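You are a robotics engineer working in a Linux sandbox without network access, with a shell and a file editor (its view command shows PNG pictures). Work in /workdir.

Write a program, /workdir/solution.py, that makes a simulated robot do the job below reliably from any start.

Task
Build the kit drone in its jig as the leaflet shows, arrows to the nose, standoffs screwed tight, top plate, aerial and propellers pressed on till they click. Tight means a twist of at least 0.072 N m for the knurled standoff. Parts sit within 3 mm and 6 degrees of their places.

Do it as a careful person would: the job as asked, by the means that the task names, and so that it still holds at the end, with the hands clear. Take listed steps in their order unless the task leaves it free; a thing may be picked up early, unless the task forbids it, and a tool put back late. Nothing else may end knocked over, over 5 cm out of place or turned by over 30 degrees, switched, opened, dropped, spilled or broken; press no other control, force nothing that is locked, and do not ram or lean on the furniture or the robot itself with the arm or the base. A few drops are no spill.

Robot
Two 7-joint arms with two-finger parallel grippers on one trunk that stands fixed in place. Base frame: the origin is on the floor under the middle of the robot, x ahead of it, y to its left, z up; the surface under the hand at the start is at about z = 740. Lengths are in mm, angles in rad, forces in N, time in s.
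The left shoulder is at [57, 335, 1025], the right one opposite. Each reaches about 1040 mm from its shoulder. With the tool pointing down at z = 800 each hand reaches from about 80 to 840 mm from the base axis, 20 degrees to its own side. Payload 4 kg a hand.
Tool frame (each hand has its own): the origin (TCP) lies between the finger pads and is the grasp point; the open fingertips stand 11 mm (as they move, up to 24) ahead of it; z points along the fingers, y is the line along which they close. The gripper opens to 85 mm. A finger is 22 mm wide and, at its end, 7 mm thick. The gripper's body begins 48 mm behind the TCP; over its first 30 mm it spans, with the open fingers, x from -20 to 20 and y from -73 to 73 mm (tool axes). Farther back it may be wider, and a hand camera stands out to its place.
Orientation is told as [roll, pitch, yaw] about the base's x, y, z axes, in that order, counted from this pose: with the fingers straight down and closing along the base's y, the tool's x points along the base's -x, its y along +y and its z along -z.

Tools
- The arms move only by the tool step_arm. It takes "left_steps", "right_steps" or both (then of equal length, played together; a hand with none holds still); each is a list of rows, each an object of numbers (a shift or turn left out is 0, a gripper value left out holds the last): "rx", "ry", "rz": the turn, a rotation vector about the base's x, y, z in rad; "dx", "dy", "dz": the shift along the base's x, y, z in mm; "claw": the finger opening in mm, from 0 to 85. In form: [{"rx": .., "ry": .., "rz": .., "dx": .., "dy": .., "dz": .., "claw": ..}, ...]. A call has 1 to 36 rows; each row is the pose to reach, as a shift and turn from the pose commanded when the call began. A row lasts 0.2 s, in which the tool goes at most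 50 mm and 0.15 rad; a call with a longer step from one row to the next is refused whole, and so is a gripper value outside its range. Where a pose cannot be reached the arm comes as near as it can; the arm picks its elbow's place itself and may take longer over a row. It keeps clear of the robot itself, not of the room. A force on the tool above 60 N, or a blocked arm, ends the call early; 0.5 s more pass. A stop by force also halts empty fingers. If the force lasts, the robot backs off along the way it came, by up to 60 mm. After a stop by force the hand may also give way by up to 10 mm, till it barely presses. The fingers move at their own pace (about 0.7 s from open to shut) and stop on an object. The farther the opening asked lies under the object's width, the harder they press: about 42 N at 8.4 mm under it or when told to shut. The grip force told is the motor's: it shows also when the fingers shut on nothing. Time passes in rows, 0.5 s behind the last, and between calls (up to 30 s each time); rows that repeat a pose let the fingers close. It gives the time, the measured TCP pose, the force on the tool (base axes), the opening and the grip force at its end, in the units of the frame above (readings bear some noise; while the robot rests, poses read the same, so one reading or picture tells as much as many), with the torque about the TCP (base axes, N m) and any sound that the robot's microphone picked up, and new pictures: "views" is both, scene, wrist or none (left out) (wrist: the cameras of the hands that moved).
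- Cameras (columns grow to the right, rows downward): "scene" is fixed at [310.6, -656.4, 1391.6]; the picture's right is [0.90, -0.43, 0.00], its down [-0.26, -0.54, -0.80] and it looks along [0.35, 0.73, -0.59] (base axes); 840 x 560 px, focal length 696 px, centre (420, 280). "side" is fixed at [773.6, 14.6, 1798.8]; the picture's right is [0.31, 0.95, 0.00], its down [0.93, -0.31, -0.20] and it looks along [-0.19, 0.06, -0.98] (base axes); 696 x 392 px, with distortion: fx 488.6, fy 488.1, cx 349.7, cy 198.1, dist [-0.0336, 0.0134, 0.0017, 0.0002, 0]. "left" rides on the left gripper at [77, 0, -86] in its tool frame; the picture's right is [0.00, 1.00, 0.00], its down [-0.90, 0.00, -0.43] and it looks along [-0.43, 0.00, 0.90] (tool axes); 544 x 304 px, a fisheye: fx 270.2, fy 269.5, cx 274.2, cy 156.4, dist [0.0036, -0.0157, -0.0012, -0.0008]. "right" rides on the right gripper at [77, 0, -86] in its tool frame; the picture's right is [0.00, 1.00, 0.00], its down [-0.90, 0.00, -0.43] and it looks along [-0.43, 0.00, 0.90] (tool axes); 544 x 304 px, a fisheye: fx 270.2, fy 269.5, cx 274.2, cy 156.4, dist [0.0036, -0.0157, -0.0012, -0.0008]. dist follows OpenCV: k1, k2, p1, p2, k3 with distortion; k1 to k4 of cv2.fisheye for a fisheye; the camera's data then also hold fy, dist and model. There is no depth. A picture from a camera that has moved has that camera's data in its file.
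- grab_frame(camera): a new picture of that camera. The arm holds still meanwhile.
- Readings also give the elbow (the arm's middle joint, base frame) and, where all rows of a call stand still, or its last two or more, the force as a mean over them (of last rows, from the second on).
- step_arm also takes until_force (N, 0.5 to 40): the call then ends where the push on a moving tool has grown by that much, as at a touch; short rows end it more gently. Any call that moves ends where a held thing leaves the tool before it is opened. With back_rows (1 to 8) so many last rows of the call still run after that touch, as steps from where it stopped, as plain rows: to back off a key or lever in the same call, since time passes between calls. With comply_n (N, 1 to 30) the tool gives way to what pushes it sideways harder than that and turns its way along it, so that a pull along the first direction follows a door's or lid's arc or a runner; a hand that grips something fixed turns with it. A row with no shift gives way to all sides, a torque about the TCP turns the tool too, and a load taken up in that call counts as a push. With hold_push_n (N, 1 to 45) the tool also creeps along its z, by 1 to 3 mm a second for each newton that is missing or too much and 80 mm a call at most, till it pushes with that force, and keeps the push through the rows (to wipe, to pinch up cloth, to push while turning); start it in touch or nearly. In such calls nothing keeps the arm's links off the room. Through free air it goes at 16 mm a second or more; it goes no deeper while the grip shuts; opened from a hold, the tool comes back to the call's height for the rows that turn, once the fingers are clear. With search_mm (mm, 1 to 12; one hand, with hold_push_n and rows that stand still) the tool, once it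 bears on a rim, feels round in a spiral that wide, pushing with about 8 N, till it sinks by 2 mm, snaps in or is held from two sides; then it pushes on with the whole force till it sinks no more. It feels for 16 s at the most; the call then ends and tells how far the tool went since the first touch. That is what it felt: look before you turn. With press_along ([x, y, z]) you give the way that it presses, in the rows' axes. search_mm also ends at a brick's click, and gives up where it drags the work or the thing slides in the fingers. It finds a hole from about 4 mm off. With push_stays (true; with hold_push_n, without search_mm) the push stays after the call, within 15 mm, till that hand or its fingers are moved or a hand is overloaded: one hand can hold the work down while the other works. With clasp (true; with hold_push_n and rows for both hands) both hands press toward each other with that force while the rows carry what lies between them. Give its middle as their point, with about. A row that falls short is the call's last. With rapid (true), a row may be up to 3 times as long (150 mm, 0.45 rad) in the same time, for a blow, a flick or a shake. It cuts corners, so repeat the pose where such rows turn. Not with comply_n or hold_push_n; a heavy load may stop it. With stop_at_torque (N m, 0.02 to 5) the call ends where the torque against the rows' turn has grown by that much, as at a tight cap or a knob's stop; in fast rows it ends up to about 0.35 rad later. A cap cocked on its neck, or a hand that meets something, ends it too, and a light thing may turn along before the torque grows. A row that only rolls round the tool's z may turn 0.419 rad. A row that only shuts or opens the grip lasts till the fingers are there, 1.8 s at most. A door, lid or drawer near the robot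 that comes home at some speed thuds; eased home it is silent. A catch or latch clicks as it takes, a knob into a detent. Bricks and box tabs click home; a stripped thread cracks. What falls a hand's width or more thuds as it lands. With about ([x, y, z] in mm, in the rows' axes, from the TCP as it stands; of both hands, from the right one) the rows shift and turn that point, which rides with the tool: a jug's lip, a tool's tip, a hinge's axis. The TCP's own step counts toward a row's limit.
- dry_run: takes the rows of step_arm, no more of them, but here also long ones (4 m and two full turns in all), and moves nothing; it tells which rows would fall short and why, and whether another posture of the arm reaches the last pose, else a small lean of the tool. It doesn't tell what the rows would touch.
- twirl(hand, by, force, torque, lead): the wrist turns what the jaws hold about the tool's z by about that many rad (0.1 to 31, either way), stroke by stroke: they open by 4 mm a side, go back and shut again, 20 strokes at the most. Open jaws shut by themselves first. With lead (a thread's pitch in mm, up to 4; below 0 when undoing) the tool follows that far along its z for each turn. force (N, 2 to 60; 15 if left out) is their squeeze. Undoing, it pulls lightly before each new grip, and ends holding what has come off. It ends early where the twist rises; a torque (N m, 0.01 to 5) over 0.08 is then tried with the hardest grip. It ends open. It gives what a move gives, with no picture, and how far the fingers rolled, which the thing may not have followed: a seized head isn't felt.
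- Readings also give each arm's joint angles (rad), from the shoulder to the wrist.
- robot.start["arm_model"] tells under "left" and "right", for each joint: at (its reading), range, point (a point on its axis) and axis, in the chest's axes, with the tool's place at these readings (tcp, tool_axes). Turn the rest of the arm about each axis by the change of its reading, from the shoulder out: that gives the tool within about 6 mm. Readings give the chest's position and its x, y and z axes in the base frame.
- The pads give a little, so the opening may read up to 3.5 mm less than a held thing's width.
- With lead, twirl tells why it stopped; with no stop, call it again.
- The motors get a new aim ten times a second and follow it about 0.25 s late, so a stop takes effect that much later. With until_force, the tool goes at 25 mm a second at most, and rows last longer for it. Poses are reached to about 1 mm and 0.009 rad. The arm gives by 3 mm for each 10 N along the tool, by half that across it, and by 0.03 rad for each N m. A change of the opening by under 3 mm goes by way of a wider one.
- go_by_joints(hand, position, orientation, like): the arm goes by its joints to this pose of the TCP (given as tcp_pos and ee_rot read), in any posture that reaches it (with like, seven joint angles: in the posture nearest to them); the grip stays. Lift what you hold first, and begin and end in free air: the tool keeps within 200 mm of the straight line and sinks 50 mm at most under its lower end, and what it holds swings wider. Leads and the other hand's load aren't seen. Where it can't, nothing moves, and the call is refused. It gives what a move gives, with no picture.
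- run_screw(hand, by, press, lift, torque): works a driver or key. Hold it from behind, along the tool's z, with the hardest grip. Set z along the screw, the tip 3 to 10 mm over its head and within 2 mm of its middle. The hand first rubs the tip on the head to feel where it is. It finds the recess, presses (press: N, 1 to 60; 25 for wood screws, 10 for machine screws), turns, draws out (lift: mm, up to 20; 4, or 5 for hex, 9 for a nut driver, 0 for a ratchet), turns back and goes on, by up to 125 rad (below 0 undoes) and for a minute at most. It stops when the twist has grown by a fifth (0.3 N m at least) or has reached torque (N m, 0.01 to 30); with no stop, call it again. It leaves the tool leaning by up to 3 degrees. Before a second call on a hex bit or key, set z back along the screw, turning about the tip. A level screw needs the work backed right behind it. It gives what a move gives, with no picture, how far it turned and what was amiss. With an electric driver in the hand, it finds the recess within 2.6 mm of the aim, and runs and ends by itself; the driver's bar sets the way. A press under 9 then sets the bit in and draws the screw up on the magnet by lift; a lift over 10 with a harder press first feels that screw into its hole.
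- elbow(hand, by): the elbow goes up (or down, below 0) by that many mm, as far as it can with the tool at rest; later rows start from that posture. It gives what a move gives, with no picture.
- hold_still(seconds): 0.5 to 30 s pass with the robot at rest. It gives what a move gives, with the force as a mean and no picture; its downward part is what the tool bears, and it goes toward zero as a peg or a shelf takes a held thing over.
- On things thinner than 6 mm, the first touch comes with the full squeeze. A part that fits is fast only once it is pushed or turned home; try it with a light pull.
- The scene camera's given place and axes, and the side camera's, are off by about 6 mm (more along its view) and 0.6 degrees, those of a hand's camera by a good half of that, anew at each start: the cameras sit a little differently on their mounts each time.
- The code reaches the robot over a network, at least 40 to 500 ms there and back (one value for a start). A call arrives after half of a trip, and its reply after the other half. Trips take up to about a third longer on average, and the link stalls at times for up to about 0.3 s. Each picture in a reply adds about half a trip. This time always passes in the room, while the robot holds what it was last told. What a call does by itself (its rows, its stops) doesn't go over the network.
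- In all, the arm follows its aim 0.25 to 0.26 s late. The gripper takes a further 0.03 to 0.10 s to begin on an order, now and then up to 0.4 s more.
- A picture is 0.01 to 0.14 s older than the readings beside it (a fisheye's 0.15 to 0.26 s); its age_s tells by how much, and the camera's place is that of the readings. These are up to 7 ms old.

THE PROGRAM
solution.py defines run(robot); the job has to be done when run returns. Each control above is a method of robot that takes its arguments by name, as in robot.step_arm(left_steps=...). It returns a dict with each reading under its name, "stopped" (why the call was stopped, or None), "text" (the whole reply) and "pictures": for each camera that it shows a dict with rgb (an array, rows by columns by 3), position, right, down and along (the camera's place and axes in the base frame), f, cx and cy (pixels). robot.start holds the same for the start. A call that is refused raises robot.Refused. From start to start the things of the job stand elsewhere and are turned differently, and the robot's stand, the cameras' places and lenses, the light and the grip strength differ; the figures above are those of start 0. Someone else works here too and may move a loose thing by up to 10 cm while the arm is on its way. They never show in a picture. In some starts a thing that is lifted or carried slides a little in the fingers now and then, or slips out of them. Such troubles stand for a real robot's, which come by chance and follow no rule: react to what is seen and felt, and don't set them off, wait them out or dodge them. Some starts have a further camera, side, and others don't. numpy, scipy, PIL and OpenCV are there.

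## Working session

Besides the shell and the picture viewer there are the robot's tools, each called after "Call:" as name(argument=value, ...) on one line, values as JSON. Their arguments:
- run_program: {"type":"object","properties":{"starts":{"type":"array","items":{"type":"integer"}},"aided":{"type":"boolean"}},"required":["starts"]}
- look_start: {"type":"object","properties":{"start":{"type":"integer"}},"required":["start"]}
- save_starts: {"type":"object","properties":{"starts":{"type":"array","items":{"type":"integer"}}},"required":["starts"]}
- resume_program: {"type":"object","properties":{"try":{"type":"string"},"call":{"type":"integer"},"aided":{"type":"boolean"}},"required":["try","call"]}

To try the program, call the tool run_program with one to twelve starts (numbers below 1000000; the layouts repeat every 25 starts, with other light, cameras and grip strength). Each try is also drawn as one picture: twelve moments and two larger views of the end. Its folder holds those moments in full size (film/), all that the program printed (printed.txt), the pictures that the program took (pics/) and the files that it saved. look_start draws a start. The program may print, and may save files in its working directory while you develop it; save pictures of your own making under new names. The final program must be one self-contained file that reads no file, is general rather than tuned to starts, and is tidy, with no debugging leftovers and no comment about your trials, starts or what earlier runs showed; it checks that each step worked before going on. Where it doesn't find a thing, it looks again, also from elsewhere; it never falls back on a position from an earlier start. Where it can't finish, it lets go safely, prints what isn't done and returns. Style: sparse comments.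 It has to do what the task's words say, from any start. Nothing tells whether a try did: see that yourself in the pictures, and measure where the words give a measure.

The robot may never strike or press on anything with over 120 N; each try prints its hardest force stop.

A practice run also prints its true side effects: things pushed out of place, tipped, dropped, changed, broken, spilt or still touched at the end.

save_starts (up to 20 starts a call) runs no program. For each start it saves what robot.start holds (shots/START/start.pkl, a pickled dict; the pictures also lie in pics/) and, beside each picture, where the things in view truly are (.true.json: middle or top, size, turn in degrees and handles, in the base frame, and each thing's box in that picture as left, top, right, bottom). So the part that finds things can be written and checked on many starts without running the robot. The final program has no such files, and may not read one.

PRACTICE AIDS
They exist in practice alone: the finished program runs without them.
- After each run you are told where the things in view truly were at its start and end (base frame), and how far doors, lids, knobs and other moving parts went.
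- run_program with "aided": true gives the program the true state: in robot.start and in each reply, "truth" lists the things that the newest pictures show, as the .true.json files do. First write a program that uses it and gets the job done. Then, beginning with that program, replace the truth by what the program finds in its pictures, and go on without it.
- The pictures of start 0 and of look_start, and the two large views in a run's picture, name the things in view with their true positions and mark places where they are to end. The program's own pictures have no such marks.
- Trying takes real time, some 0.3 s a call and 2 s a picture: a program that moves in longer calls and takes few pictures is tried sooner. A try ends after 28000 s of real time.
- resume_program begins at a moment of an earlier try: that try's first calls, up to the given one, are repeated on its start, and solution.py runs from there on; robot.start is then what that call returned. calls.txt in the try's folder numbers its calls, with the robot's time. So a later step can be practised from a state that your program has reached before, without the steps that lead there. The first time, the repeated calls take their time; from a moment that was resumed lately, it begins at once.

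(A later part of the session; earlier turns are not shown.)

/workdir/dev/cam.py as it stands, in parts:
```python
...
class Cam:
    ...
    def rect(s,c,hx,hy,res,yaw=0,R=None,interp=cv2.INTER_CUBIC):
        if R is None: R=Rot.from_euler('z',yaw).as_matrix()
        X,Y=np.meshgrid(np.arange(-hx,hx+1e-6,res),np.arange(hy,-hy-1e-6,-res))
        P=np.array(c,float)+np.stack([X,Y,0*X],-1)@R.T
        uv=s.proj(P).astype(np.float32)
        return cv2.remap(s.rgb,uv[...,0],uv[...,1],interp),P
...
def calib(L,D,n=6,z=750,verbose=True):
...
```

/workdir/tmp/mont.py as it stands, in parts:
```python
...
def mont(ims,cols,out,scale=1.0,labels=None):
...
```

```bash
cd /workdir; python3 - <<'E'
import sys;sys.path.insert(0,'dev')
from cam import *
np.set_printoptions(suppress=True,precision=4,linewidth=150)
L=pickle.load(open('runs/004_start0/log.pkl','rb'))
D=[(533,-11),(689,-11),(689,151),(533,151)]
import copy
cor={}
for h in('left','right'):
    A=[p for p in L if p['hand']==h]
    T=np.array([np.r_[p['R'].T@(Cam(p).o-p['tcp']),Rot.from_matrix(p['R'].T@Cam(p).A).as_rotvec()] for p in A]);print(h,T.mean(0),T.std(0))
    M=np.concatenate([np.c_[p['R'],np.eye(3)] for p in A]);y=np.concatenate([Cam(p).o-p['tcp'] for p in A])
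    x=np.linalg.lstsq(M,y,rcond=None)[0];print(x,(M@x-y).reshape(-1,3).std(0))
    S=[p for p in A if p['tag']=='jig']
    for n in(6,10): r=calib(S,D,n)
    cor[h]=calib(S,D,6)[0]
    S=copy.deepcopy(S)
    for p in S:
        Aa=p['R']@Rot.from_rotvec(T.mean(0)[3:]).as_matrix()
        p['position']=p['tcp']+p['R']@T.mean(0)[:3];p['right'],p['down'],p['along']=Aa.T
    print('tcp');calib(S,D,6)
for p in L[:22]: print(p['state']['chest position'],(Cam(p).o-p['tcp']-p['R']@[77.2,0,-86.3]).round(2))
pickle.dump(cor,open('tmp/cor0.pkl','wb'))
E
```

```text
left [ 76.7868   0.0843 -86.2479  -0.3487  -0.3483   1.5417] [0.39   0.3133 0.1672 0.0013 0.0014 0.0008]
[ 76.8216  -0.0165 -86.1261  -0.4387  -0.1447   0.1255] [0.1512 0.1631 0.1604]
71 rms 0.14382195661972472 r 11.64558412245484
[533.2617 -11.5321 688.6338 -11.3844 688.4188 151.2037 533.1225 151.1013 750.8032]
[-0.503  -0.1017  8.1054 -0.0012 -0.0006 -0.0064]
[0.3259 0.1332 0.1874 0.3575 0.0004 0.0005 0.0008]
71 rms 0.14214288153793997 r 11.64558412245484
[533.3267 -11.5002 688.6246 -11.317  688.3557 151.1908 533.1593 151.0285 750.7192]
[-0.4424 -0.283   8.0034 -0.      0.0011 -0.0066  0.0016  0.4792 -0.4388 -0.0018]
[0.3289 0.2018 0.2569 0.5691 0.0026 0.0032 0.0008 0.0016 0.9598 0.8164 0.002 ]
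71 rms 0.14382195661972472 r 11.64558412245484
[533.2617 -11.5321 688.6338 -11.3844 688.4188 151.2037 533.1225 151.1013 750.8032]
[-0.503  -0.1017  8.1054 -0.0012 -0.0006 -0.0064]
[0.3259 0.1332 0.1874 0.3575 0.0004 0.0005 0.0008]
tcp
71 rms 0.1548925508597697 r 11.64705135859334
[533.7396 -10.9753 688.5846 -10.6692 688.2867 151.4128 533.3659 151.155  751.4683]
[-0.6168  0.4199  8.2279  0.0001 -0.0004 -0.0074]
[0.3504 0.1428 0.2008 0.385  0.0005 0.0006 0.0008]
right [ 77.0364  -0.4292 -86.1698  -0.3482  -0.349    1.5411] [0.3629 0.5122 0.1831 0.001  0.0011 0.0009]
[ 76.8665  -0.1003 -85.9841   0.2639  -0.6319   0.1768] [0.2044 0.1732 0.1647]
52 rms 0.12270515751391665 r 11.419071709517482
[533.5293 -11.9901 689.4058 -12.6463 689.7021 150.4255 534.177  150.779  752.8164]
[ 3.5927 -1.3861  0.5294  0.003  -0.001  -0.001 ]
[0.6345 0.4312 0.4433 0.672  0.0011 0.0015 0.0016]
52 rms 0.11857727997421173 r 11.419071709517482
[533.5916 -11.9722 689.4506 -12.5464 689.7055 150.5528 534.1657 150.7705 752.389 ]
[ 4.4119 -1.5057  5.9556  0.0015  0.0056 -0.0016 -0.0154  2.3647  0.4558 -0.0067]
[0.637  0.7399 0.7006 2.0155 0.0059 0.007  0.0016 0.0059 2.2864 1.9367 0.0046]
52 rms 0.12270515751391665 r 11.419071709517482
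[533.5293 -11.9901 689.4058 -12.6463 689.7021 150.4255 534.177  150.779  752.8164]
[ 3.5927 -1.3861  0.5294  0.003  -0.001  -0.001 ]
[0.6345 0.4312 0.4433 0.672  0.0011 0.0015 0.0016]
tcp
54 rms 0.10606778713131734 r 11.414896633466814
[533.5422 -11.6134 689.2714 -11.273  688.8041 151.754  533.0985 151.3916 752.1626]
[ 4.2754 -0.9913  1.0672  0.005  -0.0007 -0.0066]
[0.52   0.3187 0.3514 0.5537 0.0008 0.0011 0.0013]
[0.1, 0.1, 1024.7] [-0.18 -0.25  0.1 ]
[0.1, 0.1, 1024.7] [-0.13  0.05  0.09]
[0.1, 0.1, 1024.7] [-0.25  0.14 -0.23]
[0.1, 0.1, 1024.7] [-0.11  0.1  -0.07]
[0.1, 0.1, 1024.7] [-0.2   0.37  0.02]
[0.1, 0.1, 1024.7] [-0.23  0.1   0.12]
[0.1, 0.1, 1024.7] [-0.43  0.35  0.13]
[0.1, 0.1, 1024.7] [-0.67  0.23 -0.1 ]
[0.1, 0.1, 1024.7] [-0.41  0.27  0.1 ]
[0.1, 0.1, 1024.7] [-0.44  0.36 -0.16]
[0.1, 0.1, 1024.7] [-0.62 -0.13 -0.44]
[0.1, 0.1, 1024.7] [-0.53  0.34 -0.03]
[0.1, 0.1, 1024.7] [-0.67  0.05 -0.21]
[0.1, 0.1, 1024.7] [-0.48 -0.04 -0.09]
[0.1, 0.1, 1024.7] [-0.75 -0.14 -0.07]
[0.1, 0.1, 1024.7] [-0.98 -0.08  0.03]
[0.1, 0.1, 1024.7] [-0.56  0.11 -0.15]
[0.1, 0.1, 1024.7] [-0.64 -0.28  0.19]
[0.1, 0.1, 1024.7] [-0.87 -0.37 -0.17]
[0.1, 0.1, 1024.7] [-0.93 -0.5  -0.04]
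[0.1, 0.1, 1024.7] [-0.7  -0.45 -0.04]
[0.1, 0.1, 1024.7] [-0.45 -0.84  0.06]
```

```bash
cd /workdir; cat > tmp/v.py <<'E'
import sys;sys.path.insert(0,'dev');sys.path.insert(0,'tmp')
from cam import *;from mont import mont
np.set_printoptions(suppress=True,precision=2,linewidth=150)
cor={'left':np.array([-.5,-.1,8.1,-.0012,-.0006,-.0064]),'right':np.array([3.9,-1.2,.8,.004,-.001,-.003])}
def load(run): return [Cam(p,cor[p['hand']]) for p in pickle.load(open(f'runs/{run}/log.pkl','rb')) if p['hand'] in cor]
def face(c,P,h,res):
    d=np.array(P,float)-c.o;d/=np.linalg.norm(d)
    x=np.cross(c.A[:,1],d);x/=-np.linalg.norm(x);y=np.cross(x,d)
    return c.rect(P,h[0],h[1],res,R=np.c_[x,y,-d])[0][...,::-1]
def grid(im,hx,hy,res,step=10):
    im=np.ascontiguousarray(im)
    for x in range(-int(hx//step)*step,int(hx)+1,step):
        u=int(round((x+hx)/res));cv2.putText(im,str(x),(u-8,im.shape[0]-3),0,.35,(255,255,255))
        for y in range(-int(hy//step)*step,int(hy)+1,step):
            v=int(round((hy-y)/res));cv2.drawMarker(im,(u,v),(255,0,255),0,5,1)
            if x==0: cv2.putText(im,str(y),(0,v+3),0,.35,(255,255,255))
    return im
def top(c,P,yaw,h,res,gam=1): 
    im=c.rect(P,h[0],h[1],res,np.radians(yaw))[0][...,::-1]
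    return grid((255*(im/255.)**gam).astype(np.uint8),*h,res)
E
python3 - <<'E'
import sys;sys.path.insert(0,'tmp')
from v import *
C=load('004_start0')
g=lambda t:[c for c in C if c.p['tag']==t]
A=g('arm')
mont([top(c,(525,272,745),-100,(55,20),.15) for c in A[::2]]+[face(c,(525,272,752),(55,20),.15) for c in A[1::2]],2,'tmp/a.png')
for c in A: print(Rot.from_euler('z',100,degrees=True).apply(c.o-[525,272,740]))
A=g('bot')
mont([top(c,(782,226,743),94,(80,46),.2,.7) for c in A[1:]]+[face(A[0],(782,226,750),(80,46),.2)],2,'tmp/b.png')
for c in A: print(Rot.from_euler('z',-94,degrees=True).apply(c.o-[782,226,740]))
E
```

```text
[-14.57   3.73 138.34]
[-82.65  28.97  86.9 ]
[  1.44  15.63 140.83]
[ 6.02 86.44 89.38]
[ 16.11   3.48 138.56]
[84.29 16.37 88.2 ]
[  6.05 -14.42 139.75]
[ 33.38 -80.66  89.75]
[  3.3   80.04 112.3 ]
[  7.22  46.26 128.68]
[ -6.56  38.04 135.7 ]
[-17.52  10.49 141.27]
```

View /workdir/tmp/a.png

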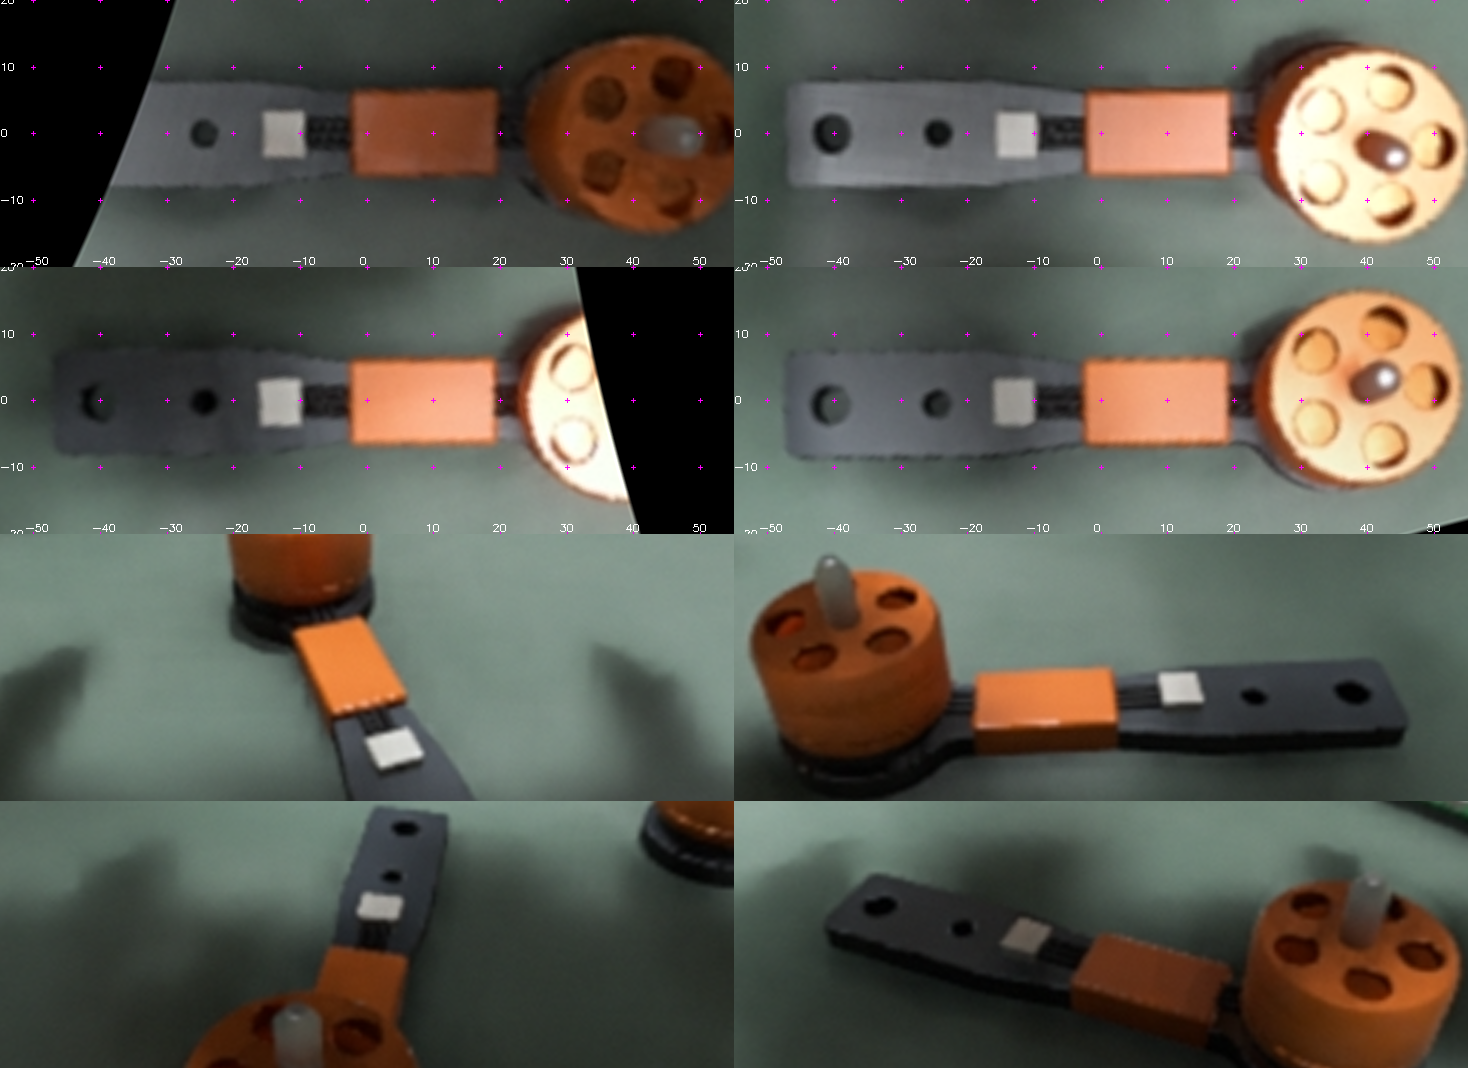

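View /workdir/tmp/b.png

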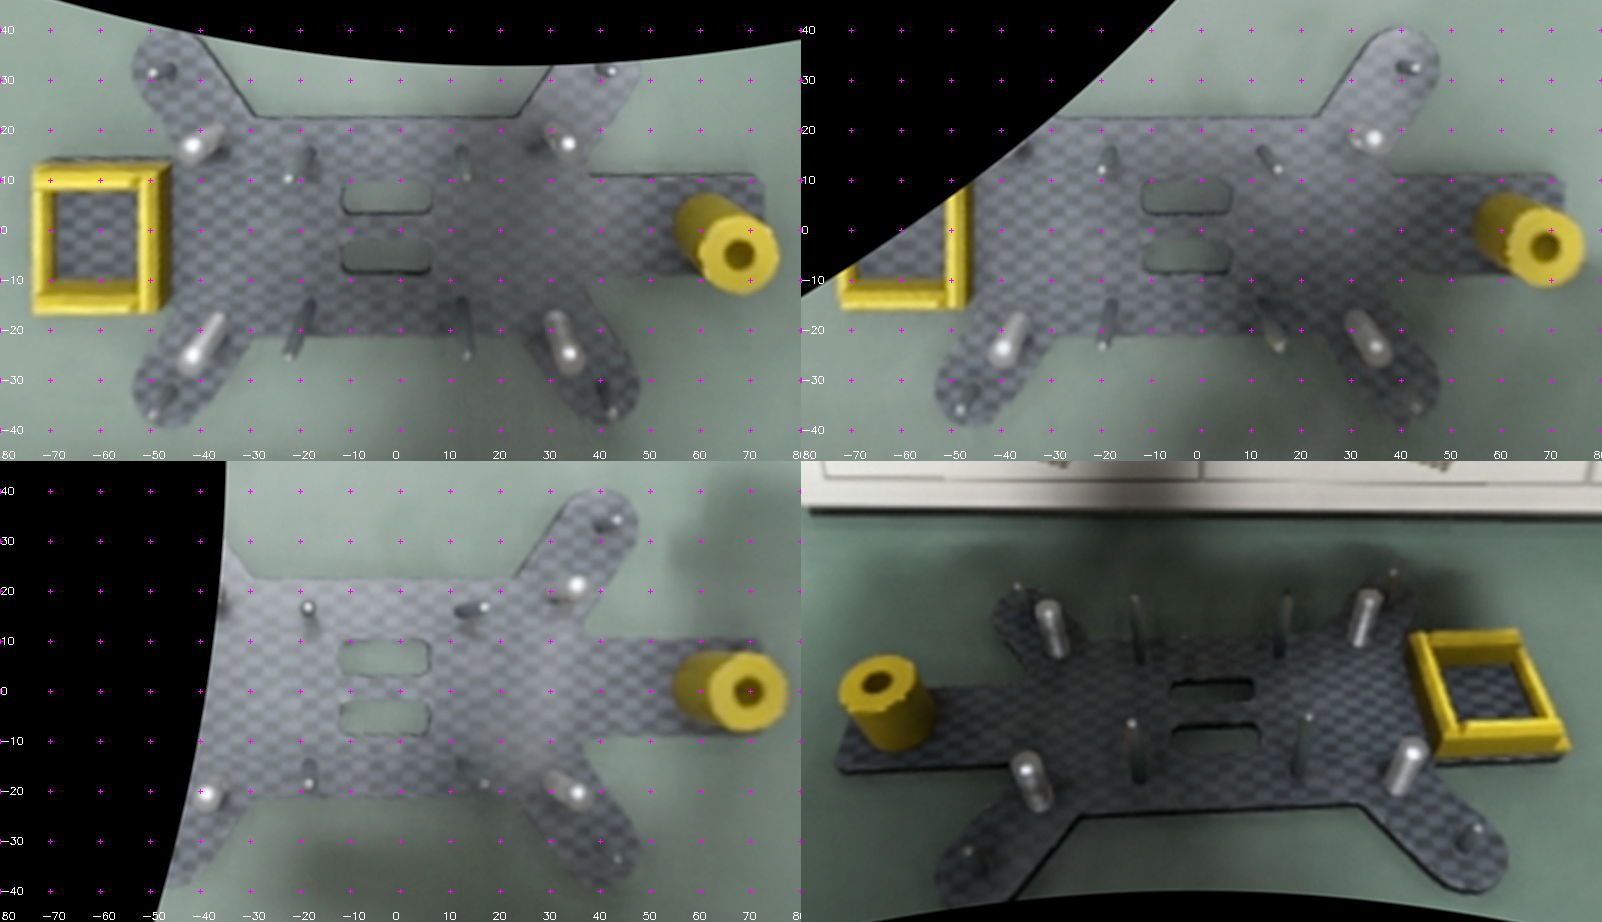

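```bash
cd /workdir; python3 - <<'E'
import sys;sys.path.insert(0,'tmp')
from v import *
C=load('004_start0')
g=lambda t:[c for c in C if c.p['tag']==t]
I=[]
for t,P,y in(('green',(603,207,745),59),('red',(337,306,745),11),('cam',(665,219,759),116),('so',(456,-140,762),0)):
    A=g(t)
    I+=[top(c,P,y,(25,25),.16) for c in A[0:8:4]]+[face(c,(*P[:2],(P[2]+750)/2),(25,25),.16) for c in A[1:7:2]]
mont(I,5,'tmp/a.png')
A=g('top')
I=[top(c,(776,-20,758),90,(62,33),.17,.7) for c in A[1::2]]+[face(A[0],(776,-20,758),(62,33),.17)]
A=g('aer')
I.append(np.hstack([face(c,(771,-165,784),(24,50),.26) for c in A]))
A=g('prop')
I+=[top(c,(546,-170,762),-90,(62,33),.17) for c in A[2:7:4]]+[face(c,(546,-170,758),(62,33),.17) for c in A[5::2]]
mont(I,2,'tmp/b.png')
E
```

```text
(no output)
```

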